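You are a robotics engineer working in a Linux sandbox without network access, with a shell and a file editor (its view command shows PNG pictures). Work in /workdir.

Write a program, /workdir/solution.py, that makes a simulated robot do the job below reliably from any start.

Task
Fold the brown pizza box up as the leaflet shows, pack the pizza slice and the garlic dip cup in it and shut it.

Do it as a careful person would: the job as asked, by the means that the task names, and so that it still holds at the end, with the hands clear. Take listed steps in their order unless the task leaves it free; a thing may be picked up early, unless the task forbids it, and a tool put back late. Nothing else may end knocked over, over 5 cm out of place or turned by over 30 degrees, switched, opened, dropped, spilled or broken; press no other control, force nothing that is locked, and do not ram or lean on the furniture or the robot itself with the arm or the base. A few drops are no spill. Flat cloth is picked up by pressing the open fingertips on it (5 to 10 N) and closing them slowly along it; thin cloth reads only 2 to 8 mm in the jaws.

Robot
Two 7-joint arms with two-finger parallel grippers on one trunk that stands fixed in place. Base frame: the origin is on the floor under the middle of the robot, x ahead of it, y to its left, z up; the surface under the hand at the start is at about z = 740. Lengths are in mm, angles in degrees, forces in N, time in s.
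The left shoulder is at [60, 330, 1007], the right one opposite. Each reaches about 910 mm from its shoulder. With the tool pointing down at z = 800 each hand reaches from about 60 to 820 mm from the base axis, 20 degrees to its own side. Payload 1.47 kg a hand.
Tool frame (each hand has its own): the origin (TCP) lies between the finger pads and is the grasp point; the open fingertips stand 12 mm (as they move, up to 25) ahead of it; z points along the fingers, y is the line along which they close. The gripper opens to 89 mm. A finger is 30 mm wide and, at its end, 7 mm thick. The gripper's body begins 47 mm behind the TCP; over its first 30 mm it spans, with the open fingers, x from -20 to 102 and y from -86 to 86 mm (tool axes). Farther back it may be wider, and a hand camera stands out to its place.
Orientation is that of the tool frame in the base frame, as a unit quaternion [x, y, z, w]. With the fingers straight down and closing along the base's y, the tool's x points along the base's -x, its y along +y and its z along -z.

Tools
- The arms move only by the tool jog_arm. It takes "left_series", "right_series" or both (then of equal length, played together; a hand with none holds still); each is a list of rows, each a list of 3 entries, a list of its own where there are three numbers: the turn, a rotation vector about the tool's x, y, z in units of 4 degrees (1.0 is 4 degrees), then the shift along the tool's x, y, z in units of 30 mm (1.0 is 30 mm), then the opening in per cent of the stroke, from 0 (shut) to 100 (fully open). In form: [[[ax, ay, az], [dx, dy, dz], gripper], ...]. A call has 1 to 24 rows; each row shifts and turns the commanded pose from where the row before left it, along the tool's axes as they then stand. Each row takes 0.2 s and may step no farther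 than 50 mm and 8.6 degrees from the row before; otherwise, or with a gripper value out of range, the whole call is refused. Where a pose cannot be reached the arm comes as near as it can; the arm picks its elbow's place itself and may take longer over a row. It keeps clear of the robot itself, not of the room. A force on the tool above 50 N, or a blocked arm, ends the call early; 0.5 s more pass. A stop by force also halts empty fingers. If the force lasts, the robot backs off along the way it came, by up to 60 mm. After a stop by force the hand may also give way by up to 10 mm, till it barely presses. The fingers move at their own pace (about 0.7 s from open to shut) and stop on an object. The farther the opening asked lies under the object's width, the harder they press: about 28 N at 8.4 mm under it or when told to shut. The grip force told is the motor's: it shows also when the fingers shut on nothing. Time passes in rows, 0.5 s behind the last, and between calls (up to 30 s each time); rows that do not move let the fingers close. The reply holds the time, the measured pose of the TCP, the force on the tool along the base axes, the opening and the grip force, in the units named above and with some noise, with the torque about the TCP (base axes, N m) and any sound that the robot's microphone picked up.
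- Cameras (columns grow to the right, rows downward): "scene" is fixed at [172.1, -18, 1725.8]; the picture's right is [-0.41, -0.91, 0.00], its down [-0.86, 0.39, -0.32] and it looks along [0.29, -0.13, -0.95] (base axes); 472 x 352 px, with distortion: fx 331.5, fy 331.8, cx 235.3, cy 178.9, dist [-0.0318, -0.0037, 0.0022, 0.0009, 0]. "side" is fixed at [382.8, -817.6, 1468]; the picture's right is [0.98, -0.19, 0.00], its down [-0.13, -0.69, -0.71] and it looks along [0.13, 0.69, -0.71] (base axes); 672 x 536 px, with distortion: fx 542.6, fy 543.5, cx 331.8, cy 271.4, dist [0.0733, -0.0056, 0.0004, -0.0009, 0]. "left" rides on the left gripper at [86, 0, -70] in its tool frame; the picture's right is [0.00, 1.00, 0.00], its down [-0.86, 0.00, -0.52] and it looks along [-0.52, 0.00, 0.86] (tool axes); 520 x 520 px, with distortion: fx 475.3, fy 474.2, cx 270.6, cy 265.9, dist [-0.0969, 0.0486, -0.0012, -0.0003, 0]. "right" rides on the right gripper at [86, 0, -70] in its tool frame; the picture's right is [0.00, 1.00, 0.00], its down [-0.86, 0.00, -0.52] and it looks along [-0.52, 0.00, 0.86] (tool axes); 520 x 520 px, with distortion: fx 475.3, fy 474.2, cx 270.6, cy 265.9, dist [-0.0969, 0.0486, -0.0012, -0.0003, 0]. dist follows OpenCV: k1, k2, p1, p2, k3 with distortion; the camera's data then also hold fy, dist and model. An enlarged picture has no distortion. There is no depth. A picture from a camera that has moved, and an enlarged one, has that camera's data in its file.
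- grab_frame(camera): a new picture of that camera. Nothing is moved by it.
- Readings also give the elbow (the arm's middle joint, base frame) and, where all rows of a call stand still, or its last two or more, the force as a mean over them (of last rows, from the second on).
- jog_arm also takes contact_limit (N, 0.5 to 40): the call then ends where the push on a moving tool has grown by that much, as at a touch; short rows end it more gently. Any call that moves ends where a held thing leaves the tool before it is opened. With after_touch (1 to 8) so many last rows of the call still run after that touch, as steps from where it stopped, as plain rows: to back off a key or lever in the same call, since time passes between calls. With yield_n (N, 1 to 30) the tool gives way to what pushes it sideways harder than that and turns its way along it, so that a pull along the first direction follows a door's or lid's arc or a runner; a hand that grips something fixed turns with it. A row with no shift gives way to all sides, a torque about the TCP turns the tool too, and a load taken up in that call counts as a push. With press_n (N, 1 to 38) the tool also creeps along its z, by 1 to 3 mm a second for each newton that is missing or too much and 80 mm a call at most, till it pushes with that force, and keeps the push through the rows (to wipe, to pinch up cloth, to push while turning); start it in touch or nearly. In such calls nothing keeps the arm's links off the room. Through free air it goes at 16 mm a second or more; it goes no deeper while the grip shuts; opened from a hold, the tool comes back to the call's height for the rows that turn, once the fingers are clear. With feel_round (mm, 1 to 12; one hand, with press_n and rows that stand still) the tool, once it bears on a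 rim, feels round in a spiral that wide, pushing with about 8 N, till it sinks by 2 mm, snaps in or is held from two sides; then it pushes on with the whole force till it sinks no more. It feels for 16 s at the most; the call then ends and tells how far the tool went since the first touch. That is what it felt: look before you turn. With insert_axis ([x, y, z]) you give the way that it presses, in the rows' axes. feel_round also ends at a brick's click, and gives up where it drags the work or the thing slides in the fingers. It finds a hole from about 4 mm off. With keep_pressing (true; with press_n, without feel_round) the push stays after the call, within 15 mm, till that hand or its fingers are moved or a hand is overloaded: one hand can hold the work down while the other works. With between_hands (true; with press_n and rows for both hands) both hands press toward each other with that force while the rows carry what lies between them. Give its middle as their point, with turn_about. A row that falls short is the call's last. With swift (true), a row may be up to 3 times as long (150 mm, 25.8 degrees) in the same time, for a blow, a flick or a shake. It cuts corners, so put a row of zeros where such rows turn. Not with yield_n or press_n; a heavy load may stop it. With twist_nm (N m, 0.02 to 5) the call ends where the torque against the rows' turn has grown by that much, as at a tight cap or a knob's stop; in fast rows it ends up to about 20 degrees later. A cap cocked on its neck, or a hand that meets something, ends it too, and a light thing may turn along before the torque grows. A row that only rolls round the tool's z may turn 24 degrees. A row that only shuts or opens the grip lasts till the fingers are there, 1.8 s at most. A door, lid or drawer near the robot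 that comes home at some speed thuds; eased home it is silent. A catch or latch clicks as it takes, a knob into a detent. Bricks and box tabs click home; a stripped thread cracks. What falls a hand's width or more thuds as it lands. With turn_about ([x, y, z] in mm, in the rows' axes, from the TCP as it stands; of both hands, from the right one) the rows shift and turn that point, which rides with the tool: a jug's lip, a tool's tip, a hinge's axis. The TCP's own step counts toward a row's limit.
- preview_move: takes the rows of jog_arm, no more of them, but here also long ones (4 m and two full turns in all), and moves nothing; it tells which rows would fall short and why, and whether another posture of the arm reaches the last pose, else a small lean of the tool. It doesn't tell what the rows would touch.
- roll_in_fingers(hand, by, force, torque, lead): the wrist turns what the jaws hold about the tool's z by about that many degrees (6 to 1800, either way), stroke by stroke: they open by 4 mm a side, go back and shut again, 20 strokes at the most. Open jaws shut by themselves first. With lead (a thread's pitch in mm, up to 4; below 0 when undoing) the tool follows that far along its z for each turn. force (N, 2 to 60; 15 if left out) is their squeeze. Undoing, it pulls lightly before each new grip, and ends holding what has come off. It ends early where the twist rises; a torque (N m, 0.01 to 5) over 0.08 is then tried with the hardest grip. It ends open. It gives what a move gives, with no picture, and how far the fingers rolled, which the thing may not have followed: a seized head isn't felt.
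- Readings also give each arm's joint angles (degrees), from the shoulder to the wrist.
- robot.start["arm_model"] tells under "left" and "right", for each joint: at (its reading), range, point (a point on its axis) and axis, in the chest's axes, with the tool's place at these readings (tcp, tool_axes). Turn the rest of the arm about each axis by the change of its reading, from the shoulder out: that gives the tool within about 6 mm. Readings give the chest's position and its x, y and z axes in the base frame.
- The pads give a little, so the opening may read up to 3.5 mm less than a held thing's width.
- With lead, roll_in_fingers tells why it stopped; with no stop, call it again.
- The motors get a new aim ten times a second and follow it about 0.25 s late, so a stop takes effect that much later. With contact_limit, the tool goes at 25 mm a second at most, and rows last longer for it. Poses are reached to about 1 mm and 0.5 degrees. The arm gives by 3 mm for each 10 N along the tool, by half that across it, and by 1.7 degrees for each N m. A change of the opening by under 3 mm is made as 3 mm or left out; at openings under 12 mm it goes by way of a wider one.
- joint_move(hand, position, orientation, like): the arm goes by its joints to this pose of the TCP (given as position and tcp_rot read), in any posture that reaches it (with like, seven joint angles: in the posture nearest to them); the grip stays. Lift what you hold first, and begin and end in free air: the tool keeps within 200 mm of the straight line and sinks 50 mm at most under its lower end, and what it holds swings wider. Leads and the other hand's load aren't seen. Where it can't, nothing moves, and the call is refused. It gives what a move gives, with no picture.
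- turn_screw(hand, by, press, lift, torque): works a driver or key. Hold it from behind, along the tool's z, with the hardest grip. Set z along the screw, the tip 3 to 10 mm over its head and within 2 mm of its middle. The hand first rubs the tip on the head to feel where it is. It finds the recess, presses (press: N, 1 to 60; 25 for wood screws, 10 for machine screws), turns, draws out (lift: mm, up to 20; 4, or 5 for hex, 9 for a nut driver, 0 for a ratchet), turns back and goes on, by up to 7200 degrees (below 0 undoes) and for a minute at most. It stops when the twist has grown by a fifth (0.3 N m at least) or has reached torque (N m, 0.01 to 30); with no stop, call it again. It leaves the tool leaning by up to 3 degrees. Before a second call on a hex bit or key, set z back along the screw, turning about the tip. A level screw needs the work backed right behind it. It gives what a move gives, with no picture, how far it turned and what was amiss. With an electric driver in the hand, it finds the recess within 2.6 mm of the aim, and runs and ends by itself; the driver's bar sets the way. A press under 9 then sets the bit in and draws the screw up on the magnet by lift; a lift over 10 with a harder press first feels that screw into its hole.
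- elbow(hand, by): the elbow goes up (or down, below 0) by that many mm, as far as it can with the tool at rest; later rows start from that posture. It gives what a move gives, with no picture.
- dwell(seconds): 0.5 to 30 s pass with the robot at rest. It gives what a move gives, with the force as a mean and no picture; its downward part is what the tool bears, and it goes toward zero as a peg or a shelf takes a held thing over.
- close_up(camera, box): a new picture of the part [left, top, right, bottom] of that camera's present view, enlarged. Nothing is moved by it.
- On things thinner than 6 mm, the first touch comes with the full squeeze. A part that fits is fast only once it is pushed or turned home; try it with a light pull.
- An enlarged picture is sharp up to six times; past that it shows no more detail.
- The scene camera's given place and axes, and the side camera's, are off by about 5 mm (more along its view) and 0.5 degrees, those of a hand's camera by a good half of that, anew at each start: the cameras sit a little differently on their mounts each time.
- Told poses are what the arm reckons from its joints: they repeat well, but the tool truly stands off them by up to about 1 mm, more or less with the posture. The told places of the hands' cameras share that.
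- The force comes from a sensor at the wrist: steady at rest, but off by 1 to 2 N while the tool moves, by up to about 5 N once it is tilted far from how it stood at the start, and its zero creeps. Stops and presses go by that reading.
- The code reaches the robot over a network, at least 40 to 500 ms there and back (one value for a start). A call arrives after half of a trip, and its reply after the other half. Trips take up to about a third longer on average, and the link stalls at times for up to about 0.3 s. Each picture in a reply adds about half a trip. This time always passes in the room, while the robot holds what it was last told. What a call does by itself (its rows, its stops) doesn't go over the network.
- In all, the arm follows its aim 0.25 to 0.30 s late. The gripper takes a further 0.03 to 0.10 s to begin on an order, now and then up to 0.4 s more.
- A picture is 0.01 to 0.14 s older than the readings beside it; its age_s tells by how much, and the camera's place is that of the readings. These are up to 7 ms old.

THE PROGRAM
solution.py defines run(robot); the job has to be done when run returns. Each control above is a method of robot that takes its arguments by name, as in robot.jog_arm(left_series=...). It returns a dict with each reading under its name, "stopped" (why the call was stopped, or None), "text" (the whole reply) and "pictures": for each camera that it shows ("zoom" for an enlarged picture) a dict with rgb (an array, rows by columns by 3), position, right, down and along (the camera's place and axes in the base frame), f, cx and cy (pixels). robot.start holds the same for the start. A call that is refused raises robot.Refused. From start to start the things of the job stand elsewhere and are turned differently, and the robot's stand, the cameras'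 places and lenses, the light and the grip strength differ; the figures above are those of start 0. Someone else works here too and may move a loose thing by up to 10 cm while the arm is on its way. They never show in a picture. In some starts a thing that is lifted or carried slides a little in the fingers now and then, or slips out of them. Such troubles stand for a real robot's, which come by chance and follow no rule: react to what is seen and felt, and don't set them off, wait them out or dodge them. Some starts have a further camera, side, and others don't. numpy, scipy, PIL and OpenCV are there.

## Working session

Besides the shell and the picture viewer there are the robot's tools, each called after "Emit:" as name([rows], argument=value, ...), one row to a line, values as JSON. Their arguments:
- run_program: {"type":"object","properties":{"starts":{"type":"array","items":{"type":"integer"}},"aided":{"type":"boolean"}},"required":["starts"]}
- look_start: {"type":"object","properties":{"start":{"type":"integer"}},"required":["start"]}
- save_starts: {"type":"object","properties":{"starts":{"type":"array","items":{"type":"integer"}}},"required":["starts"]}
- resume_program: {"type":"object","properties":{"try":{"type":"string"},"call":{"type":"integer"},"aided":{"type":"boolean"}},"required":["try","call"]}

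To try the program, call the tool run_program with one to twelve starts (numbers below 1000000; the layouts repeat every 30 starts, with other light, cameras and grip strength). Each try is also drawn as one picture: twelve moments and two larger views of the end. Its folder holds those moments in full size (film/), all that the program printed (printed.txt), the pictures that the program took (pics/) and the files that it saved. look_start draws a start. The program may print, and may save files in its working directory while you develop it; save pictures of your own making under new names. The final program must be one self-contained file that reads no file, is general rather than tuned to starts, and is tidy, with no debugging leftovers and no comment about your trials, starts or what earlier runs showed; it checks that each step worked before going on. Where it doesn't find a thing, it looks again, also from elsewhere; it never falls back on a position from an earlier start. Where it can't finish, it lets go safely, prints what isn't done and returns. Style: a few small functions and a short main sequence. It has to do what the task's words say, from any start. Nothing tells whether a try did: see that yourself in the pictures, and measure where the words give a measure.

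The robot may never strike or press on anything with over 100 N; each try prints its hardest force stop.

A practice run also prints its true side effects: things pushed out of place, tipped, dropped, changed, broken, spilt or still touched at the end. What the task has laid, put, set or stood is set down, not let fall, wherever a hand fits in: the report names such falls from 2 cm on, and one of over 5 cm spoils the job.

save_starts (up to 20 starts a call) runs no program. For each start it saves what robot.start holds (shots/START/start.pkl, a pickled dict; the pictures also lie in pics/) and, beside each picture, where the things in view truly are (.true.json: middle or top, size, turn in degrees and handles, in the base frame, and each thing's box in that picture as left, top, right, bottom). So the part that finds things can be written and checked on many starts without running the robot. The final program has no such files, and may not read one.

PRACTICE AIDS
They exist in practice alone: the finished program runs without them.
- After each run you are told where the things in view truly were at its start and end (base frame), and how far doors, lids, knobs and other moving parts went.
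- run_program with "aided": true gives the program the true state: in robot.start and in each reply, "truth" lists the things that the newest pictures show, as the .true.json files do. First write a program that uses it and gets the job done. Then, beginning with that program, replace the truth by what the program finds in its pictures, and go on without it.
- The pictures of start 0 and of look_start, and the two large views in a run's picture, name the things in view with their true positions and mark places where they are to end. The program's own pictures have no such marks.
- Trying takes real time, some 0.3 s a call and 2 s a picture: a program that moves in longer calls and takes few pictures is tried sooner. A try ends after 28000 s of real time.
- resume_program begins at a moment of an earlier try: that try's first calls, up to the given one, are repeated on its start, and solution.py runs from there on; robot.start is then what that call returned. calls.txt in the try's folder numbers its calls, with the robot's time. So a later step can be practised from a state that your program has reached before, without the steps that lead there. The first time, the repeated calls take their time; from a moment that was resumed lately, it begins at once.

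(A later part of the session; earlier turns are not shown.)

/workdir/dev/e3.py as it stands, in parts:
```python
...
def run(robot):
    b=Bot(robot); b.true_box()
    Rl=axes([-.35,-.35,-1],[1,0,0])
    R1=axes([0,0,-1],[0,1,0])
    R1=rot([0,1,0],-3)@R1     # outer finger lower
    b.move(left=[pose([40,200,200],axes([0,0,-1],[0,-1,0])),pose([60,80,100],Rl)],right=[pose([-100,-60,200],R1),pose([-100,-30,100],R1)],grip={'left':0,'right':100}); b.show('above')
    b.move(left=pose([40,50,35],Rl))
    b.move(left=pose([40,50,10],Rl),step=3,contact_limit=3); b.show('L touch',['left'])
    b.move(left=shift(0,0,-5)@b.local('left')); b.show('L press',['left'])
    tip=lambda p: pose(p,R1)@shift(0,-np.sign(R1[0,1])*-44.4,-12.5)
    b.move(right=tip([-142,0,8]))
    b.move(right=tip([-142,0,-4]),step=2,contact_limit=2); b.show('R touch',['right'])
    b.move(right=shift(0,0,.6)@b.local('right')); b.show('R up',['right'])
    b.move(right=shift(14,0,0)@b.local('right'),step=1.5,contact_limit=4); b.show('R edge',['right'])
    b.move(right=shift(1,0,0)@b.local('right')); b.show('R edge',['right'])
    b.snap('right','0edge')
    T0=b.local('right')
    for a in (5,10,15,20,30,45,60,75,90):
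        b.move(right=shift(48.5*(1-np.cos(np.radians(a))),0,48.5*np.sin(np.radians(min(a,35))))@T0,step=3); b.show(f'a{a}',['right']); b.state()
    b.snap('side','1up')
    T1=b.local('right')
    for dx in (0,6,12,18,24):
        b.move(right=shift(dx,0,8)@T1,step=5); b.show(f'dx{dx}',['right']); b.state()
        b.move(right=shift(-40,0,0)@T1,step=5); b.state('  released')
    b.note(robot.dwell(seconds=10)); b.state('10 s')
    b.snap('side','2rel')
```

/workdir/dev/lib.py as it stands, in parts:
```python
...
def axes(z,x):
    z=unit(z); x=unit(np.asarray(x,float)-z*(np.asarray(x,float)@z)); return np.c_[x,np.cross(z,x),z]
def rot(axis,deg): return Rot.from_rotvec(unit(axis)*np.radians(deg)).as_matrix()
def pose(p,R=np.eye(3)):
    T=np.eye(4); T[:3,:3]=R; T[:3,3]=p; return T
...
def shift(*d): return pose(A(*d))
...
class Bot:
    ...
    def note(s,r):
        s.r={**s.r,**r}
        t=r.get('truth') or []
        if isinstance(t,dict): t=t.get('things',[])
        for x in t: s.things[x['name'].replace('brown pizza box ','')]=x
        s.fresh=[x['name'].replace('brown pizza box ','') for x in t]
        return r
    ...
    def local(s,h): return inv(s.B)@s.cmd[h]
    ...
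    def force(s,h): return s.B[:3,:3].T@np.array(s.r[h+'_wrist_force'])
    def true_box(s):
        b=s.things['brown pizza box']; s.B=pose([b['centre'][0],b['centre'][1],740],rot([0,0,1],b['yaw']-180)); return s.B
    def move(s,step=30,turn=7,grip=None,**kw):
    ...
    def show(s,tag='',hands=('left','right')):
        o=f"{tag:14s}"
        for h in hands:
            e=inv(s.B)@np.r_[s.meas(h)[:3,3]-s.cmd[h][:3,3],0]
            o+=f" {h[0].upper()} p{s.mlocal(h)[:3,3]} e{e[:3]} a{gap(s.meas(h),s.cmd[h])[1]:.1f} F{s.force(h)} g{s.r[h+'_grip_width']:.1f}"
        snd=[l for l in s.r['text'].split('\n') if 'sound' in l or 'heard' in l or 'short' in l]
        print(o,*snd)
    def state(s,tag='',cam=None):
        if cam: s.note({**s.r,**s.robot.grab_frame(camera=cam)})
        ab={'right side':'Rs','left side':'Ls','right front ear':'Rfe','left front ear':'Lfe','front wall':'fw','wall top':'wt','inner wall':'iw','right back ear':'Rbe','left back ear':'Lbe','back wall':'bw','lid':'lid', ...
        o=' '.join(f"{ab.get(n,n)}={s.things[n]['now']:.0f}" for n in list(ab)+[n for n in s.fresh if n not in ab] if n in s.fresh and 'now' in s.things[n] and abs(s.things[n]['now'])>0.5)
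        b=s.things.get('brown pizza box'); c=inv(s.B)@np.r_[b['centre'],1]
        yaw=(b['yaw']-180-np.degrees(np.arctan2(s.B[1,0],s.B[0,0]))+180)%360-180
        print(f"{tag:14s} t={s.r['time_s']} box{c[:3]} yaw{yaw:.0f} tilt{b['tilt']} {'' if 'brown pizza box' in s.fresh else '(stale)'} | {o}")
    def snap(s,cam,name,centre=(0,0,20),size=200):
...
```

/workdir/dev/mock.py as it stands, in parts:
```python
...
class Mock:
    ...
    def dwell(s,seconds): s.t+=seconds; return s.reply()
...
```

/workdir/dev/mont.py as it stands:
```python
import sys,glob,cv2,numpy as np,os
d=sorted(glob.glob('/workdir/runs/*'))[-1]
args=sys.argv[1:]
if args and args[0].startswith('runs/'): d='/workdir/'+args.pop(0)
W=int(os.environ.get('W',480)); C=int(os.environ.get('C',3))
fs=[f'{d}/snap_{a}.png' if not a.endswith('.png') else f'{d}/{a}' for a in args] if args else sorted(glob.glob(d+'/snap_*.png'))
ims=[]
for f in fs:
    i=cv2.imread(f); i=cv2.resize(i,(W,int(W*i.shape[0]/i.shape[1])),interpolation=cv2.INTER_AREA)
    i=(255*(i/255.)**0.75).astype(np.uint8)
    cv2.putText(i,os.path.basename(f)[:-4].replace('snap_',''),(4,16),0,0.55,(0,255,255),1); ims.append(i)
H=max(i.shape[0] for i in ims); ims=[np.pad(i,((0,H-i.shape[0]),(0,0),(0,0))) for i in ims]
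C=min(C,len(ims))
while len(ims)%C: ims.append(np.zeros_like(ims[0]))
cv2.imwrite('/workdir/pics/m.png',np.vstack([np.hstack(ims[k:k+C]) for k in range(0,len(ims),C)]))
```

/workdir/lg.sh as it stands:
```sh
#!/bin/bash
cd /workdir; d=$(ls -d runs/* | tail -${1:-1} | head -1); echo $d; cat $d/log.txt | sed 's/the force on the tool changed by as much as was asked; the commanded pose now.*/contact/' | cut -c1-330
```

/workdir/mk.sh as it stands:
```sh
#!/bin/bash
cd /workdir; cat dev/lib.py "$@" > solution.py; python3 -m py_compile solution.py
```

```bash
cd /workdir; ./lg.sh; python3 dev/mont.py
```

```text
runs/009_start1
above          L p[ 60.5  79.4 100.3] e[ 0.5 -0.6  0.3] a0.2 F[-0.1  0.2  0. ] g0.0 R p[-100.1  -29.9   99.6] e[-0.1  0.1 -0.4] a0.2 F[ 0.   0.  -0.3] g88.8
   stopped: stopped in row 5 (left hand): contact
L touch        L p[41.  48.9 30.1] e[0. 0. 0.] a0.0 F[-0.4  0.2  0.9] g0.0
L press        L p[41.  49.3 29.1] e[-0.   0.4  4. ] a0.3 F[-1.8  1.8  7.5] g0.0
   stopped: stopped in row 6 (right hand): contact
R touch        R p[-98.6   0.5  14.9] e[0. 0. 0.] a0.0 F[ 0.1 -0.1  0.8] g88.8
R up           R p[-98.7   0.4  14.9] e[-0.1 -0.1 -0.6] a0.0 F[-0.   0.1  0.2] g88.8
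R edge         R p[-85.2  -0.4  15. ] e[-0.6 -0.9 -0.5] a0.1 F[-2.1 -0.6  0.1] g88.8
R edge         R p[-83.    0.2  15.2] e[ 0.5 -0.4 -0.3] a0.0 F[-2.2 -0.4  0.2] g88.8
0edge          t=19.4 box[7.  0.4 1. ] yaw0 tilt0  | 
a5             R p[-82.8   0.5  19.5] e[ 0.5 -0.1 -0.2] a0.2 F[ 0.1  0.1 -0.1] g88.8
               t=21.0 box[7.  0.4 1. ] yaw0 tilt0  | 
a10            R p[-82.5   0.3  23.8] e[ 0.3 -0.3 -0.1] a0.2 F[ 0.  -0.1  0. ] g88.8
               t=22.3 box[7.  0.4 1. ] yaw0 tilt0  | 
a15            R p[-80.8   0.6  28.1] e[1.1 0.  0. ] a0.2 F[ 0.2  0.  -0.3] g88.8
               t=23.5 box[7.  0.4 1. ] yaw0 tilt0  | 
a20            R p[-80.2   0.1  31.4] e[ 0.4 -0.4 -0.7] a0.2 F[ 0.2  0.1 -0.3] g88.8
               t=24.7 box[7.  0.4 1. ] yaw0 tilt0  | 
a30            R p[-76.7  -0.2  39.6] e[ 0.4 -0.8 -0.1] a0.2 F[ 0.1  0.1 -0.5] g88.8
               t=26.1 box[7.  0.4 1. ] yaw0 tilt0  | 
a45            R p[-68.9  -0.4  43.1] e[ 0.5 -0.9 -0.2] a0.2 F[ 0.   0.  -0.1] g88.8
               t=27.5 box[7.  0.4 1. ] yaw0 tilt0  | 
a60            R p[-59.3   0.1  43.2] e[ 0.  -0.4 -0.1] a0.0 F[ 0.2  0.1 -0.1] g88.8
               t=29.1 box[7.  0.4 1. ] yaw0 tilt0  | 
a75            R p[-47.6  -0.2  43.2] e[ 0.1 -0.7 -0.1] a0.2 F[0.1 0.  0. ] g88.8
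               t=30.8 box[7.  0.4 1. ] yaw0 tilt0  | 
a90            R p[-34.8   0.6  42.9] e[ 0.3  0.  -0.4] a0.2 F[-0.1  0.1 -0.1] g88.8
               t=32.6 box[7.  0.4 1. ] yaw0 tilt0  | 
1up            t=32.6 box[7.  0.4 1. ] yaw0 tilt0  | 
dx0            R p[-35.2   0.2  50.8] e[-0.1 -0.4 -0.5] a0.2 F[-0.2 -0.  -0.3] g88.8
               t=34.2 box[7.  0.4 1. ] yaw0 tilt0  | 
  released     t=36.8 box[7.  0.4 1. ] yaw0 tilt0  | 
dx6            R p[-29.9  -0.2  52.5] e[-0.9 -0.7  1.2] a0.0 F[-0.1 -0.1 -0.2] g88.8
               t=39.6 box[7.  0.4 1. ] yaw0 tilt0  | 
  released     t=42.5 box[7.  0.4 1. ] yaw0 tilt0  | 
dx12           R p[-23.2  -0.   51.8] e[-0.2 -0.6  0.5] a0.0 F[ 0.   0.  -0.1] g88.8
               t=45.5 box[7.  0.4 1. ] yaw0 tilt0  | 
  released     t=48.5 box[7.  0.4 1. ] yaw0 tilt0  | 
dx18           R p[-16.4  -0.3  51.5] e[ 0.7 -0.8  0.2] a0.0 F[0.1 0.1 0. ] g88.8
               t=51.8 box[7.  0.4 1. ] yaw0 tilt0  | 
  released     t=55.0 box[7.  0.4 1. ] yaw0 tilt0  | 
dx24           R p[-12.3   0.1  52. ] e[-1.3 -0.5  0.7] a0.1 F[ 0.  -0.2  0. ] g88.8
               t=58.4 box[7.  0.4 1. ] yaw0 tilt0  | 
  released     t=61.8 box[7.  0.4 1. ] yaw0 tilt0  | 
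10 s           t=72.6 box[7.  0.4 1. ] yaw0 tilt0  | 
2rel           t=72.6 box[7.  0.4 1. ] yaw0 tilt0  | 
```

View /workdir/pics/m.png

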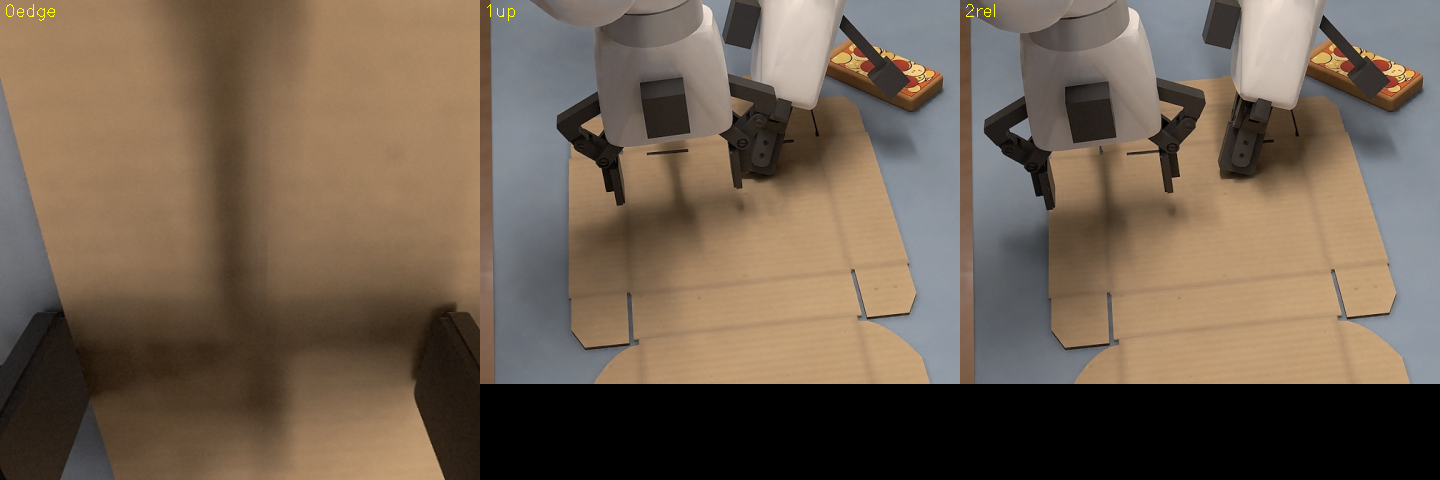

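```bash
cd /workdir; python3 - <<'E'
s=open('/workdir/dev/e3.py').read()
s=s.replace("b.move(left=shift(0,0,-5)@b.local('left')); b.show('L press',['left'])","b.move(left=[b.local('left')]*8,press_n=30,keep_pressing=True); b.show('L press',['left'])")
s=s.replace("axes([-.35,-.35,-1],[1,0,0])","axes([-.1,-.15,-1],[1,0,0])")
s=s.replace("contact_limit=4); b.show('R edge',['right'])","contact_limit=7); b.show('R edge')").replace("b.move(right=shift(1,0,0)@b.local('right')); b.show('R edge',['right'])","b.move(right=shift(1.5,0,0)@b.local('right')); b.show('R edge')")
s=s.replace("(5,10,15,20,30,45,60,75,90)","(2,4,7,10,15,20,30,45,60,75,90)").replace("pose([40,50,35]","pose([55,60,35]").replace("pose([40,50,10]","pose([55,60,10]")
s=s.replace("b.snap('right','0edge')","b.state()")
open('/workdir/dev/e3.py','w').write(s)
E
./mk.sh dev/e3.py; python3 dev/mock.py 1
```

```text
start 1 calls 34 time 65
```

Emit:
run_program(starts=[1], aided=true)

```text
start 1: the program ran to its end; ended at 76 s after 34 calls; force stops 0; side effects: lunch box is still touched; picture: runs/010_start1/film.png
truly, at the start (base frame, mm): brown pizza box middle [450.0, -114.0, 741.0], turned 177.0 degrees; pizza slice middle [629.0, 47.0, 750.0], turned 40.0 degrees; brown pizza box inside top [449.0, -116.0, 743.0], turned 177.0 degrees; garlic dip cup middle [530.0, 166.0, 752.0], turned -55.0 degrees; brown pizza box back wall middle [443.0, -229.0, 741.0], turned to -0.0 degrees (shut 90.0, open 0.0); brown pizza box inner wall middle [459.0, 56.0, 741.0], turned to 0.0 degrees (shut 90.0, open 0.0); brown pizza box right side middle [339.0, -108.0, 741.0], turned to 0.0 degrees (shut 90.0, open 0.0); brown pizza box right back ear middle [333.0, -223.0, 741.0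], turned to 0.0 degrees (shut 90.0, open 0.0); brown pizza box wall top middle [457.0, 29.0, 741.0], turned to -0.0 degrees (shut 90.0, open 0.0); brown pizza box left side middle [560.0, -120.0, 741.0], turned to 0.0 degrees (shut 90.0, open 0.0); brown pizza box left back ear middle [554.0, -235.0, 741.0], turned to 0.0 degrees (shut 90.0, open 0.0); brown pizza box front wall middle [456.0, 2.0, 741.0], turned to -0.0 degrees (shut 90.0, open 0.0); brown pizza box right front ear middle [345.0, 9.0, 741.0], turned to -0.0 degrees (shut 90.0, open 0.0); brown pizza box lid middle [437.0, -340.0, 741.0], turned to 0.0 degrees (shut 90.0, open 0.0); brown pizza box right lid wing middle [337.0, -338.0, 741.0], turned to 0.0 degrees (shut 90.0, open 0.0); brown pizza box left front ear middle [566.0, -2.0, 741.0], turned to -0.0 degrees (shut 90.0, open 0.0)
truly, at the end (base frame, mm): brown pizza box middle [455.0, -120.0, 741.0], turned 177.0 degrees; pizza slice middle [629.0, 47.0, 750.0], turned 40.0 degrees; brown pizza box inside top [455.0, -121.0, 743.0], turned 177.0 degrees; garlic dip cup middle [530.0, 166.0, 752.0], turned -55.0 degrees; brown pizza box right side middle [345.0, -113.0, 742.0], turned to 0.8 degrees (shut 90.0, open 0.0); brown pizza box front wall middle [462.0, -4.0, 742.0], turned to 0.1 degrees (shut 90.0, open 0.0); brown pizza box left side middle [566.0, -126.0, 742.0], turned to 0.2 degrees (shut 90.0, open 0.0); brown pizza box left front ear middle [572.0, -9.0, 742.0], turned to 0.0 degrees (shut 90.0, open 0.0); brown pizza box wall top middle [463.0, 23.0, 742.0], turned to -0.0 degrees (shut 90.0, open 0.0); brown pizza box right front ear middle [351.0, 4.0, 742.0], turned to 0.0 degrees (shut 90.0, open 0.0); brown pizza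 box inner wall middle [465.0, 50.0, 742.0], turned to -0.0 degrees (shut 90.0, open 0.0); brown pizza box right back ear middle [338.0, -228.0, 742.0], turned to 0.1 degrees (shut 90.0, open 0.0); brown pizza box back wall middle [448.0, -235.0, 741.0], turned to 0.0 degrees (shut 90.0, open 0.0); brown pizza box left back ear middle [559.0, -241.0, 742.0], turned to 0.0 degrees (shut 90.0, open 0.0); brown pizza box right lid wing middle [341.0, -343.0, 742.0], turned to -0.0 degrees (shut 90.0, open 0.0); brown pizza box lid middle [442.0, -346.0, 742.0], turned to -0.0 degrees (shut 90.0, open 0.0)
truly, parts that move: brown pizza box back wall turns from 90 (shut) to 0 (open) degrees: -0 at the start, -0 to -0 on the way, 0 at the end; brown pizza box inner wall turns from 90 (shut) to 0 (open) degrees: 0 at the start, 0 to 0 on the way, -0 at the end; brown pizza box right side turns from 90 (shut) to 0 (open) degrees: 0 at the start, 0 to 4.7 on the way, 0.8 at the end; brown pizza box right back ear turns from 90 (shut) to 0 (open) degrees: 0 at the start, 0 to 0.1 on the way, 0.1 at the end; brown pizza box wall top turns from 90 (shut) to 0 (open) degrees: -0 at the start, -0 to -0 on the way, -0 at the end; brown pizza box left side turns from 90 (shut) to 0 (open) degrees: 0 at the start, 0 to 0.2 on the way, 0.2 at the end; brown pizza box left back ear turns from 90 (shut) to 0 (open) degrees: 0 at the start, 0 to 0 on the way, 0 at the end; brown pizza box front wall turns from 90 (shut) to 0 (open) degrees: -0 at the start, -0 to 0.1 on the way, 0.1 at the end
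```

```bash
cd /workdir; ./lg.sh
```

```text
runs/010_start1
above          L p[60.1 80.  99.8] e[ 0.1 -0.  -0.2] a0.2 F[-0.   0.3  0.1] g0.0 R p[-100.6  -30.2  100.2] e[-0.6 -0.2  0.2] a0.1 F[ 0.   0.  -0.1] g88.8
   stopped: stopped in row 4 (left hand): contact
L touch        L p[54.9 59.  28.5] e[0. 0. 0.] a0.0 F[0.  0.  0.8] g0.0
L press        L p[58.  56.  27.2] e[0. 0. 0.] a0.0 F[-6.2  7.6 28.5] g0.0
   stopped: stopped in row 6 (right hand): contact
R touch        R p[-99.2   0.2  14.9] e[0. 0. 0.] a0.0 F[-0.1 -0.  -0.2] g88.8
R up           R p[-99.3   0.1  15. ] e[-0.1 -0.1 -0.5] a0.0 F[-0.1 -0.  -0.2] g88.8
R edge         L p[58.5 55.5 27.1] e[ 0.4 -0.5 -0.1] a0.2 F[-6.5  7.5 29.7] g0.0 R p[-86.8  -0.   14.8] e[-1.6 -0.2 -0.7] a0.2 F[-3.1 -0.8  0.2] g88.8
R edge         L p[59.  55.1 27.1] e[ 1.  -1.  -0.1] a0.2 F[-5.7  6.9 29.1] g0.0 R p[-86.3  -0.3  14.6] e[-2.6 -0.5 -0.9] a0.4 F[-4.9 -0.7  1.2] g88.8
               t=21.1 box[ 4.2 -3.8  1. ] yaw0 tilt0  | 
a2             R p[-85.7  -0.9  15.8] e[-2.  -1.1 -1.4] a0.4 F[-4.3 -0.8 -0.3] g88.8
               t=22.2 box[ 4.2 -3.8  1. ] yaw0 tilt0  | Rs=1
a4             R p[-85.6  -0.8  17.2] e[-1.9 -1.  -1.7] a0.2 F[-3.7 -1.5 -1.4] g88.8
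               t=23.2 box[ 4.2 -3.8  1. ] yaw0 tilt0  | Rs=3
a7             R p[-85.2  -0.8  19.2] e[-1.8 -1.  -2.2] a0.2 F[-3.7 -1.3 -1.8] g88.8
               t=24.2 box[ 4.2 -3.8  2. ] yaw0 tilt0  | Rs=5
a10            R p[-82.3  -0.3  23.7] e[ 0.7 -0.5 -0.2] a0.0 F[-0.1  0.3 -0.2] g88.8
               t=25.2 box[ 4.3 -4.8  1. ] yaw0 tilt0  | Rs=1
a15            R p[-82.1  -0.1  27.6] e[-0.  -0.3 -0.5] a0.0 F[ 0.1  0.1 -0.2] g88.8
               t=26.4 box[ 4.3 -4.8  1. ] yaw0 tilt0  | Rs=1
a20            R p[-80.5   0.6  31.7] e[ 0.3  0.4 -0.4] a0.0 F[ 0.  -0.1 -0.2] g88.8
               t=27.6 box[ 4.3 -4.8  1. ] yaw0 tilt0  | Rs=1
a30            R p[-77.5   0.3  39.8] e[-0.3  0.1  0. ] a0.0 F[-0.1  0.1 -0.1] g88.8
               t=29.1 box[ 4.3 -4.8  1. ] yaw0 tilt0  | Rs=1
a45            R p[-69.2   0.3  43. ] e[ 0.3  0.1 -0.3] a0.0 F[ 0.1  0.1 -0.3] g88.8
               t=30.5 box[ 4.3 -4.8  1. ] yaw0 tilt0  | Rs=1
a60            R p[-59.2   0.5  42.8] e[ 0.3  0.3 -0.5] a0.0 F[ 0.1  0.  -0.2] g88.8
               t=32.1 box[ 5.3 -4.7  1. ] yaw0 tilt0  | Rs=1
a75            R p[-48.    0.5  43.6] e[-0.2  0.3  0.3] a0.0 F[-0.   0.1 -0.2] g88.8
               t=33.7 box[ 5.3 -4.7  1. ] yaw0 tilt0  | Rs=1
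a90            R p[-35.1   0.1  43. ] e[ 0.2 -0.1 -0.3] a0.0 F[ 0.  -0.1 -0.1] g88.8
               t=35.6 box[ 5.3 -4.7  1. ] yaw0 tilt0  | Rs=1
1up            t=35.6 box[ 5.3 -4.7  1. ] yaw0 tilt0  | Rs=1
dx0            R p[-35.5   0.   51. ] e[-0.2 -0.2 -0.3] a0.0 F[-0.1 -0.  -0.2] g88.8
               t=37.2 box[ 5.3 -4.7  1. ] yaw0 tilt0  | Rs=1
  released     t=39.9 box[ 5.3 -4.7  1. ] yaw0 tilt0  | Rs=1
dx6            R p[-29.5   0.7  51.2] e[-0.2  0.5 -0.1] a0.0 F[-0.1  0.1 -0.3] g88.8
               t=42.7 box[ 5.3 -4.7  1. ] yaw0 tilt0  | Rs=1
  released     t=45.5 box[ 5.3 -4.7  1. ] yaw0 tilt0  | Rs=1
dx12           R p[-23.3   0.1  51. ] e[-0.1 -0.1 -0.3] a0.0 F[-0.1  0.1 -0.2] g88.8
               t=48.6 box[ 5.3 -4.7  1. ] yaw0 tilt0  | Rs=1
  released     t=51.6 box[ 5.3 -4.7  1. ] yaw0 tilt0  | Rs=1
dx18           R p[-17.4  -0.1  50.6] e[-0.2 -0.3 -0.7] a0.0 F[ 0.1  0.1 -0.3] g88.8
               t=54.9 box[ 5.3 -4.7  1. ] yaw0 tilt0  | Rs=1
  released     t=58.2 box[ 5.3 -4.7  1. ] yaw0 tilt0  | Rs=1
dx24           R p[-12.4  -0.   51.1] e[-1.2 -0.3 -0.2] a0.1 F[-0.   0.2 -0.1] g88.8
               t=61.6 box[ 5.3 -4.7  1. ] yaw0 tilt0  | Rs=1
  released     t=65.0 box[ 5.3 -5.7  1. ] yaw0 tilt0  | Rs=1
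10 s           t=75.8 box[ 5.3 -5.7  1. ] yaw0 tilt0  | Rs=1
2rel           t=75.8 box[ 5.3 -5.7  1. ] yaw0 tilt0  | Rs=1
```

```bash
cd /workdir; python3 - <<'E'
s=open('/workdir/dev/e3.py').read()
s=s.replace("b.move(right=shift(14,0,0)@b.local('right'),step=1.5,contact_limit=7)","b.move(right=shift(28,0,0)@b.local('right'),step=1.5,contact_limit=11)")
s=s.replace("b.move(right=shift(1.5,0,0)@b.local('right')); b.show('R edge')","b.move(right=shift(3,0,0)@b.local('right')); b.show('R edge')")
s=s.replace("shift(48.5*(1-np.cos(np.radians(a))),0,48.5*np.sin(np.radians(min(a,35))))","shift(42*(1-np.cos(np.radians(a))),0,48.5*np.sin(np.radians(min(a,25))))")
s=s.replace("b.show(f'a{a}',['right']); b.state()","b.show(f'a{a}',['right']); b.state()\n        if a==10 and b.things['right side']['now']<3: return")
open('/workdir/dev/e3.py','w').write(s)
E
./mk.sh dev/e3.py; python3 dev/mock.py 1
```

```text
start 1 calls 14 time 23
```

Emit:
run_program(starts=[1], aided=true)

```text
start 1: the program ran to its end; ended at 26 s after 14 calls; force stops 0; side effects: lunch box is still touched; picture: runs/011_start1/film.png
truly, at the start (base frame, mm): brown pizza box middle [450.0, -114.0, 741.0], turned 177.0 degrees; pizza slice middle [629.0, 47.0, 750.0], turned 40.0 degrees; brown pizza box inside top [449.0, -116.0, 743.0], turned 177.0 degrees; garlic dip cup middle [530.0, 166.0, 752.0], turned -55.0 degrees; brown pizza box back wall middle [443.0, -229.0, 741.0], turned to -0.0 degrees (shut 90.0, open 0.0); brown pizza box inner wall middle [459.0, 56.0, 741.0], turned to 0.0 degrees (shut 90.0, open 0.0); brown pizza box right side middle [339.0, -108.0, 741.0], turned to 0.0 degrees (shut 90.0, open 0.0); brown pizza box right back ear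 middle [333.0, -223.0, 741.0], turned to 0.0 degrees (shut 90.0, open 0.0); brown pizza box wall top middle [457.0, 29.0, 741.0], turned to -0.0 degrees (shut 90.0, open 0.0); brown pizza box left side middle [560.0, -120.0, 741.0], turned to 0.0 degrees (shut 90.0, open 0.0); brown pizza box left back ear middle [554.0, -235.0, 741.0], turned to 0.0 degrees (shut 90.0, open 0.0); brown pizza box front wall middle [456.0, 2.0, 741.0], turned to -0.0 degrees (shut 90.0, open 0.0); brown pizza box right front ear middle [345.0, 9.0, 741.0], turned to -0.0 degrees (shut 90.0, open 0.0); brown pizza box lid middle [437.0, -340.0, 741.0], turned to 0.0 degrees (shut 90.0, open 0.0); brown pizza box right lid wing middle [337.0, -338.0, 741.0], turned to 0.0 degrees (shut 90.0, open 0.0); brown pizza box left front ear middle [566.0, -2.0, 741.0], turned to -0.0 degrees (shut 90.0, open 0.0)
truly, at the end (base frame, mm): brown pizza box middle [456.0, -119.0, 741.0], turned 177.0 degrees; pizza slice middle [629.0, 47.0, 750.0], turned 40.0 degrees; brown pizza box inside top [456.0, -121.0, 743.0], turned 177.0 degrees; garlic dip cup middle [530.0, 166.0, 752.0], turned -55.0 degrees; brown pizza box right side middle [345.0, -114.0, 742.0], turned to 0.5 degrees (shut 90.0, open 0.0); brown pizza box front wall middle [462.0, -4.0, 742.0], turned to 0.1 degrees (shut 90.0, open 0.0); brown pizza box left front ear middle [572.0, -8.0, 742.0], turned to 0.0 degrees (shut 90.0, open 0.0); brown pizza box left side middle [566.0, -125.0, 741.0], turned to 0.1 degrees (shut 90.0, open 0.0); brown pizza box wall top middle [463.0, 24.0, 742.0], turned to -0.0 degrees (shut 90.0, open 0.0); brown pizza box right front ear middle [351.0, 4.0, 742.0], turned to 0.0 degrees (shut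 90.0, open 0.0); brown pizza box right back ear middle [339.0, -229.0, 742.0], turned to 0.2 degrees (shut 90.0, open 0.0); brown pizza box inner wall middle [465.0, 51.0, 742.0], turned to -0.0 degrees (shut 90.0, open 0.0); brown pizza box back wall middle [450.0, -235.0, 742.0], turned to 0.0 degrees (shut 90.0, open 0.0); brown pizza box left back ear middle [560.0, -240.0, 742.0], turned to 0.0 degrees (shut 90.0, open 0.0); brown pizza box right lid wing middle [343.0, -343.0, 742.0], turned to 0.0 degrees (shut 90.0, open 0.0); brown pizza box lid middle [444.0, -345.0, 742.0], turned to -0.0 degrees (shut 90.0, open 0.0)
truly, parts that move: brown pizza box back wall turns from 90 (shut) to 0 (open) degrees: -0 at the start, -0 to -0 on the way, 0 at the end; brown pizza box inner wall turns from 90 (shut) to 0 (open) degrees: 0 at the start, 0 to 0 on the way, -0 at the end; brown pizza box right side turns from 90 (shut) to 0 (open) degrees: 0 at the start, 0 to 5.6 on the way, 0.5 at the end; brown pizza box right back ear turns from 90 (shut) to 0 (open) degrees: 0 at the start, 0 to 0.2 on the way, 0.2 at the end; brown pizza box wall top turns from 90 (shut) to 0 (open) degrees: -0 at the start, -0 to -0 on the way, -0 at the end; brown pizza box left side turns from 90 (shut) to 0 (open) degrees: 0 at the start, 0 to 0.1 on the way, 0.1 at the end; brown pizza box left back ear turns from 90 (shut) to 0 (open) degrees: 0 at the start, 0 to 0 on the way, 0 at the end; brown pizza box front wall turns from 90 (shut) to 0 (open) degrees: -0 at the start, -0 to 0.1 on the way, 0.1 at the end
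```

```bash
cd /workdir; ./lg.sh
```

```text
runs/011_start1
above          L p[ 59.3  79.6 100.4] e[-0.7 -0.4  0.4] a0.2 F[-0.1  0.3  0. ] g0.0 R p[-100.2  -30.6  100.2] e[-0.2 -0.6  0.2] a0.1 F[-0.   0.1 -0.2] g88.8
   stopped: stopped in row 5 (left hand): contact
L touch        L p[54.9 59.5 28.7] e[0. 0. 0.] a0.0 F[-0.1 -0.   0.9] g0.0
L press        L p[58.1 55.8 27.2] e[0. 0. 0.] a0.0 F[-8.1  8.6 29.8] g0.0
   stopped: stopped in row 6 (right hand): contact
R touch        R p[-98.6  -0.7  14.8] e[0. 0. 0.] a0.0 F[ 0.1  0.1 -0.2] g88.8
R up           R p[-99.   -0.6  15.1] e[-0.4  0.1 -0.3] a0.2 F[-0.1 -0.  -0.1] g88.8
   stopped: stopped in row 14 (right hand): contact
R edge         L p[60.2 54.9 27.3] e[ 2.1 -0.9  0.1] a0.5 F[-2.6  5.6 27.7] g0.0 R p[-85.   -0.4  14.5] e[0. 0. 0.] a0.0 F[-1.2 -0.4 -0.4] g88.8
R edge         L p[60.2 54.8 27.3] e[ 2.2 -1.   0.1] a0.5 F[-4.4  6.6 29.8] g0.0 R p[-84.8  -0.5  14.7] e[-2.8 -0.1  0.2] a0.5 F[-5.2 -0.3  1. ] g88.8
               t=21.7 box[ 5.3 -4.7  1. ] yaw0 tilt0  | 
a2             R p[-84.3  -1.   15.8] e[-2.3 -0.6 -0.4] a0.5 F[-4.5 -0.3 -1.1] g88.8
               t=22.8 box[ 5.3 -4.7  1. ] yaw0 tilt0  | Rs=1
a4             R p[-84.3  -1.   16.6] e[-2.4 -0.6 -1.3] a0.5 F[-3.5 -1.8 -1. ] g88.8
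               t=23.8 box[ 6.3 -4.7  1. ] yaw0 tilt0  | Rs=2
a7             R p[-83.9  -1.1  19.3] e[-2.2 -0.6 -1.1] a0.5 F[-4.  -1.1 -1.9] g88.8
               t=24.8 box[ 6.3 -4.7  2. ] yaw0 tilt0  | Rs=6
a10            R p[-81.3  -0.7  23.5] e[ 0.1 -0.2  0.6] a0.8 F[ 0.1  0.  -0.3] g88.8
               t=25.8 box[ 6.3 -4.7  1. ] yaw0 tilt0  | 
```

```bash
cd /workdir; cat > dev/e3.py <<'E'
def tipz(g): return float(np.interp(g,[0,12,25,50,75,100],[24.3,25,25.2,23.7,19.4,12.5]))
def nudge(b,h,*d,**kw): return b.move(**{h:shift(*d)@b.local(h)},**kw)
def run(robot):
    b=Bot(robot); b.true_box()
    Rl=axes([-.1,-.15,-1],[1,0,0])
    R1=rot([0,1,0],-2.5)@axes([0,0,-1],[0,1,0])
    b.move(left=[pose([40,200,200],axes([0,0,-1],[0,-1,0])),pose([60,80,100],Rl)],right=[pose([-100,-60,200],R1),pose([-100,-30,100],R1)],grip={'left':0,'right':100})
    b.move(left=pose([55,60,35],Rl))
    b.move(left=pose([55,60,10],Rl),step=3,contact_limit=3)
    b.move(left=[b.local('left')]*8,press_n=30,keep_pressing=True); b.show('L press',['left'])
    tip=lambda p: pose(p,R1)@shift(0,np.sign(R1[0,1])*44.4,-12.5)
    for N in (9,13,17):
        b.true_box()
        b.move(right=[tip([-140,0,40]),tip([-140,0,6])])
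        b.move(right=tip([-140,0,-4]),step=2,contact_limit=2)
        nudge(b,'right',9,0,0.2,step=3)
        for k in range(8):
            f=-b.force('right')[0]
            if f>N-.7: break
            nudge(b,'right',min(5,(N-f)/1.3),0,0,step=2)
        b.show('preload'); b.state()
        T0=b.local('right')
        for dx,dz in ((0,3),(0.3,6),(1,9),(2,12),(3,15),(4,18)):
            b.move(right=shift(dx,0,dz)@T0,step=3); b.show(f'dz{dz}',['right']); b.state()
        if b.things['right side']['now']>8: break
    else: return
    b.true_box()
    for x in (-125,-115,-105,-95,-88):
        b.move(right=tip([x,0,20 if x<-110 else 25]),step=5); b.show(f'x{x}',['right']); b.state()
    b.snap('side','1up')
    for x in (-88,-82,-76,-70,-64,-58,-52):
        b.move(right=tip([x,0,32]),step=5); b.show(f'x{x}',['right']); b.state()
        b.move(right=tip([-125,0,25]),step=8); b.state('  released')
    b.note(robot.dwell(seconds=10)); b.state('10 s')
    b.snap('side','2rel')
E
./mk.sh dev/e3.py; python3 dev/mock.py 1
```

```text
start 1 calls 56 time 66
```

Emit:
run_program(starts=[1], aided=true)

```text
start 1: the program ran to its end; ended at 81 s after 37 calls; force stops 0; side effects: lunch box is still touched; picture: runs/012_start1/film.png
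truly, at the start (base frame, mm): brown pizza box middle [450.0, -114.0, 741.0], turned 177.0 degrees; pizza slice middle [629.0, 47.0, 750.0], turned 40.0 degrees; brown pizza box inside top [449.0, -116.0, 743.0], turned 177.0 degrees; garlic dip cup middle [530.0, 166.0, 752.0], turned -55.0 degrees; brown pizza box back wall middle [443.0, -229.0, 741.0], turned to -0.0 degrees (shut 90.0, open 0.0); brown pizza box inner wall middle [459.0, 56.0, 741.0], turned to 0.0 degrees (shut 90.0, open 0.0); brown pizza box right side middle [339.0, -108.0, 741.0], turned to 0.0 degrees (shut 90.0, open 0.0); brown pizza box right back ear middle [333.0, -223.0, 741.0], turned to 0.0 degrees (shut 90.0, open 0.0); brown pizza box wall top middle [457.0, 29.0, 741.0], turned to -0.0 degrees (shut 90.0, open 0.0); brown pizza box left side middle [560.0, -120.0, 741.0], turned to 0.0 degrees (shut 90.0, open 0.0); brown pizza box left back ear middle [554.0, -235.0, 741.0], turned to 0.0 degrees (shut 90.0, open 0.0); brown pizza box front wall middle [456.0, 2.0, 741.0], turned to -0.0 degrees (shut 90.0, open 0.0); brown pizza box right front ear middle [345.0, 9.0, 741.0], turned to -0.0 degrees (shut 90.0, open 0.0); brown pizza box lid middle [437.0, -340.0, 741.0], turned to 0.0 degrees (shut 90.0, open 0.0); brown pizza box right lid wing middle [337.0, -338.0, 741.0], turned to 0.0 degrees (shut 90.0, open 0.0); brown pizza box left front ear middle [566.0, -2.0, 741.0], turned to -0.0 degrees (shut 90.0, open 0.0)
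truly, at the end (base frame, mm): brown pizza box middle [468.0, -123.0, 741.0], turned 179.0 degrees; pizza slice middle [629.0, 47.0, 750.0], turned 40.0 degrees; brown pizza box inside top [468.0, -125.0, 743.0], turned 179.0 degrees; garlic dip cup middle [530.0, 166.0, 752.0], turned -55.0 degrees; brown pizza box right side middle [358.0, -122.0, 745.0], turned to 8.9 degrees (shut 90.0, open 0.0); brown pizza box front wall middle [469.0, -7.0, 742.0], turned to 0.6 degrees (shut 90.0, open 0.0); brown pizza box left front ear middle [580.0, -7.0, 742.0], turned to 0.1 degrees (shut 90.0, open 0.0); brown pizza box left side middle [579.0, -125.0, 742.0], turned to 1.3 degrees (shut 90.0, open 0.0); brown pizza box wall top middle [470.0, 20.0, 742.0], turned to -0.0 degrees (shut 90.0, open 0.0); brown pizza box right front ear middle [359.0, -4.0, 745.0], turned to 0.0 degrees (shut 90.0, open 0.0); brown pizza box inner wall middle [470.0, 47.0, 742.0], turned to -0.0 degrees (shut 90.0, open 0.0); brown pizza box right back ear middle [356.0, -237.0, 745.0], turned to 0.1 degrees (shut 90.0, open 0.0); brown pizza box back wall middle [466.0, -239.0, 741.0], turned to 0.1 degrees (shut 90.0, open 0.0); brown pizza box left back ear middle [577.0, -240.0, 743.0], turned to 1.1 degrees (shut 90.0, open 0.0); brown pizza box right lid wing middle [364.0, -351.0, 742.0], turned to 0.0 degrees (shut 90.0, open 0.0); brown pizza box lid middle [465.0, -350.0, 742.0], turned to -0.1 degrees (shut 90.0, open 0.0)
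truly, parts that move: brown pizza box back wall turns from 90 (shut) to 0 (open) degrees: -0 at the start, -0 to 0.5 on the way, 0.1 at the end; brown pizza box inner wall turns from 90 (shut) to 0 (open) degrees: 0 at the start, 0 to 0 on the way, -0 at the end; brown pizza box right side turns from 90 (shut) to 0 (open) degrees: 0 at the start, 0 to 29.1 on the way, 8.9 at the end; brown pizza box right back ear turns from 90 (shut) to 0 (open) degrees: 0 at the start, 0 to 0.1 on the way, 0.1 at the end; brown pizza box wall top turns from 90 (shut) to 0 (open) degrees: -0 at the start, -0 to -0 on the way, -0 at the end; brown pizza box left side turns from 90 (shut) to 0 (open) degrees: 0 at the start, 0 to 1.7 on the way, 1.3 at the end; brown pizza box left back ear turns from 90 (shut) to 0 (open) degrees: 0 at the start, 0 to 1.2 on the way, 1.1 at the end; brown pizza box front wall turns from 90 (shut) to 0 (open) degrees: -0 at the start, -0 to 0.6 on the way, 0.6 at the end
```

```bash
cd /workdir; ./lg.sh
```

```text
runs/012_start1
   stopped: stopped in row 5 (left hand): contact
L press        L p[58.1 55.4 27.2] e[0. 0. 0.] a0.0 F[-8.6  8.8 30.9] g0.0
   stopped: stopped in row 5 (right hand): contact
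preload        L p[57.2 57.3 27.1] e[ 2.3 -1.  -0.1] a0.5 F[-1.7  4.5 27.1] g0.0 R p[-87.2  -0.7  14. ] e[-4.7 -1.3 -0.5] a1.0 F[-9.4 -2.4  4.4] g89.3
               t=19.0 box[ 3.1 -1.8  1. ] yaw0 tilt0  | 
dz3            R p[-86.7  -1.2  15.4] e[-4.2 -1.9 -2.1] a0.7 F[-6.8 -1.9 -0.6] g88.8
               t=20.1 box[ 3.1 -1.8  1. ] yaw0 tilt0  | Rs=2
dz6            R p[-86.6  -1.1  17.6] e[-4.4 -1.8 -2.9] a0.5 F[-6.5 -1.9 -1.2] g88.8
               t=21.3 box[ 3.1 -1.8  1. ] yaw0 tilt0  | Rs=4
dz9            R p[-85.9  -1.5  21. ] e[-4.5 -2.2 -2.5] a0.6 F[-6.4 -1.4 -2.2] g88.8
               t=22.5 box[ 3.1 -1.8  2. ] yaw0 tilt0  | Rs=8
dz12           R p[-85.1  -1.8  23.1] e[-4.7 -2.4 -3.4] a0.7 F[-7.4 -2.4 -2.4] g88.8
               t=23.7 box[ 4.2 -2.8  2. ] yaw0 tilt0  | Rs=10
dz15           R p[-84.5  -2.   25.8] e[-5.1 -2.7 -3.7] a0.7 F[-7.9 -2.3 -2.6] g88.8
               t=24.9 box[ 4.2 -2.8  2. ] yaw0 tilt1  | Rs=11 Ls=1
dz18           R p[-84.   -2.2  28.8] e[-5.5 -2.9 -3.7] a0.7 F[-8.3 -2.6 -2.5] g88.8
               t=26.1 box[ 4.2 -2.8  3. ] yaw0 tilt1  | Rs=12 Ls=1
x-125          R p[-86.2  -1.8  31.2] e[-5.  -1.8 -3.2] a0.8 F[-7.6 -1.3 -2.6] g88.8
               t=27.1 box[ 2.  -0.9  4. ] yaw1 tilt2  | Rs=13 Ls=2
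x-115          R p[-80.9  -3.4  30.1] e[-9.7 -3.4 -4.3] a1.7 F[-15.3  -4.2   0.1] g89.3
               t=28.4 box[ 5.1 -1.7  1. ] yaw2 tilt0  | Rs=19 Ls=1
x-105          R p[-72.9  -3.4  36.6] e[-11.7  -3.4  -2.8] a2.5 F[-21.9  -4.9   6.4] g89.3
               t=29.8 box[ 9.1 -1.5  1. ] yaw2 tilt0  | Rs=29 Ls=1
x-95           R p[-50.3  -0.4  39.5] e[ 0.8 -0.4  0.1] a0.3 F[0.1 0.3 0. ] g88.8
               t=31.0 box[14.1 -1.3  1. ] yaw2 tilt0  | Rs=9 Ls=1 fw=1 Lbe=1
x-88           R p[-43.9   0.1  40.1] e[0.3 0.1 0.7] a0.2 F[-0.   0.1 -0.3] g88.8
               t=32.2 box[14.1 -1.3  1. ] yaw2 tilt0  | Rs=9 Ls=1 fw=1 Lbe=1
1up            t=32.2 box[14.1 -1.3  1. ] yaw2 tilt0  | Rs=9 Ls=1 fw=1 Lbe=1
x-88           R p[-43.5  -0.5  45.9] e[ 0.7 -0.5 -0.5] a0.1 F[ 0.2  0.2 -0.2] g88.8
               t=33.9 box[14.1 -1.3  1. ] yaw2 tilt0  | Rs=9 Ls=1 fw=1 Lbe=1
  released     t=35.7 box[14.1 -1.3  1. ] yaw2 tilt0  | Rs=9 Ls=1 fw=1 Lbe=1
x-82           R p[-37.6  -0.8  46.8] e[ 0.6 -0.8  0.4] a0.1 F[ 0.1 -0.1 -0.2] g88.8
               t=38.4 box[13.1 -1.3  1. ] yaw2 tilt0  | Rs=9 Ls=1 fw=1 Lbe=1
  released     t=40.4 box[13.1 -1.3  1. ] yaw2 tilt0  | Rs=9 Ls=1 fw=1 Lbe=1
x-76           R p[-32.   0.  47.] e[0.1 0.  0.6] a0.2 F[ 0.1  0.1 -0.3] g88.8
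               t=43.2 box[13.1 -1.3  1. ] yaw2 tilt0  | Rs=9 Ls=1 fw=1 Lbe=1
  released     t=45.4 box[13.1 -1.3  1. ] yaw2 tilt0  | Rs=9 Ls=1 fw=1 Lbe=1
x-70           R p[-26.1   0.2  46.4] e[ 0.   0.2 -0. ] a0.1 F[-0.3 -0.1 -0.2] g88.8
               t=48.6 box[13.1 -1.3  1. ] yaw2 tilt0  | Rs=9 Ls=1 fw=1 Lbe=1
  released     t=50.9 box[12.1 -1.4  1. ] yaw2 tilt0  | Rs=9 Ls=1 fw=1 Lbe=1
x-64           R p[-20.   -0.7  45.6] e[ 0.2 -0.7 -0.8] a0.2 F[-0.1 -0.  -0.3] g88.8
               t=54.3 box[12.1 -2.4  1. ] yaw2 tilt0  | Rs=9 Ls=1 fw=1 Lbe=1
  released     t=56.7 box[12.1 -2.4  1. ] yaw2 tilt0  | Rs=9 Ls=1 fw=1 Lbe=1
x-58           R p[-14.3  -0.7  46.1] e[-0.1 -0.7 -0.3] a0.1 F[ 0.  -0.1  0. ] g88.8
               t=60.3 box[12.1 -2.4  1. ] yaw2 tilt0  | Rs=9 Ls=1 fw=1 Lbe=1
  released     t=63.0 box[12.1 -2.4  1. ] yaw2 tilt0  | Rs=9 Ls=1 fw=1 Lbe=1
x-52           R p[-8.5 -0.1 46.1] e[-0.3 -0.1 -0.3] a0.1 F[ 0.  -0.1  0.1] g88.8
               t=66.8 box[12.1 -2.4  1. ] yaw2 tilt0  | Rs=9 Ls=1 fw=1 Lbe=1
  released     t=69.7 box[11.1 -2.4  1. ] yaw2 tilt0  | Rs=9 Ls=1 fw=1 Lbe=1
10 s           t=80.4 box[11.1 -2.4  1. ] yaw2 tilt0  | Rs=9 Ls=1 fw=1 Lbe=1
2rel           t=80.4 box[11.1 -2.4  1. ] yaw2 tilt0  | Rs=9 Ls=1 fw=1 Lbe=1
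```

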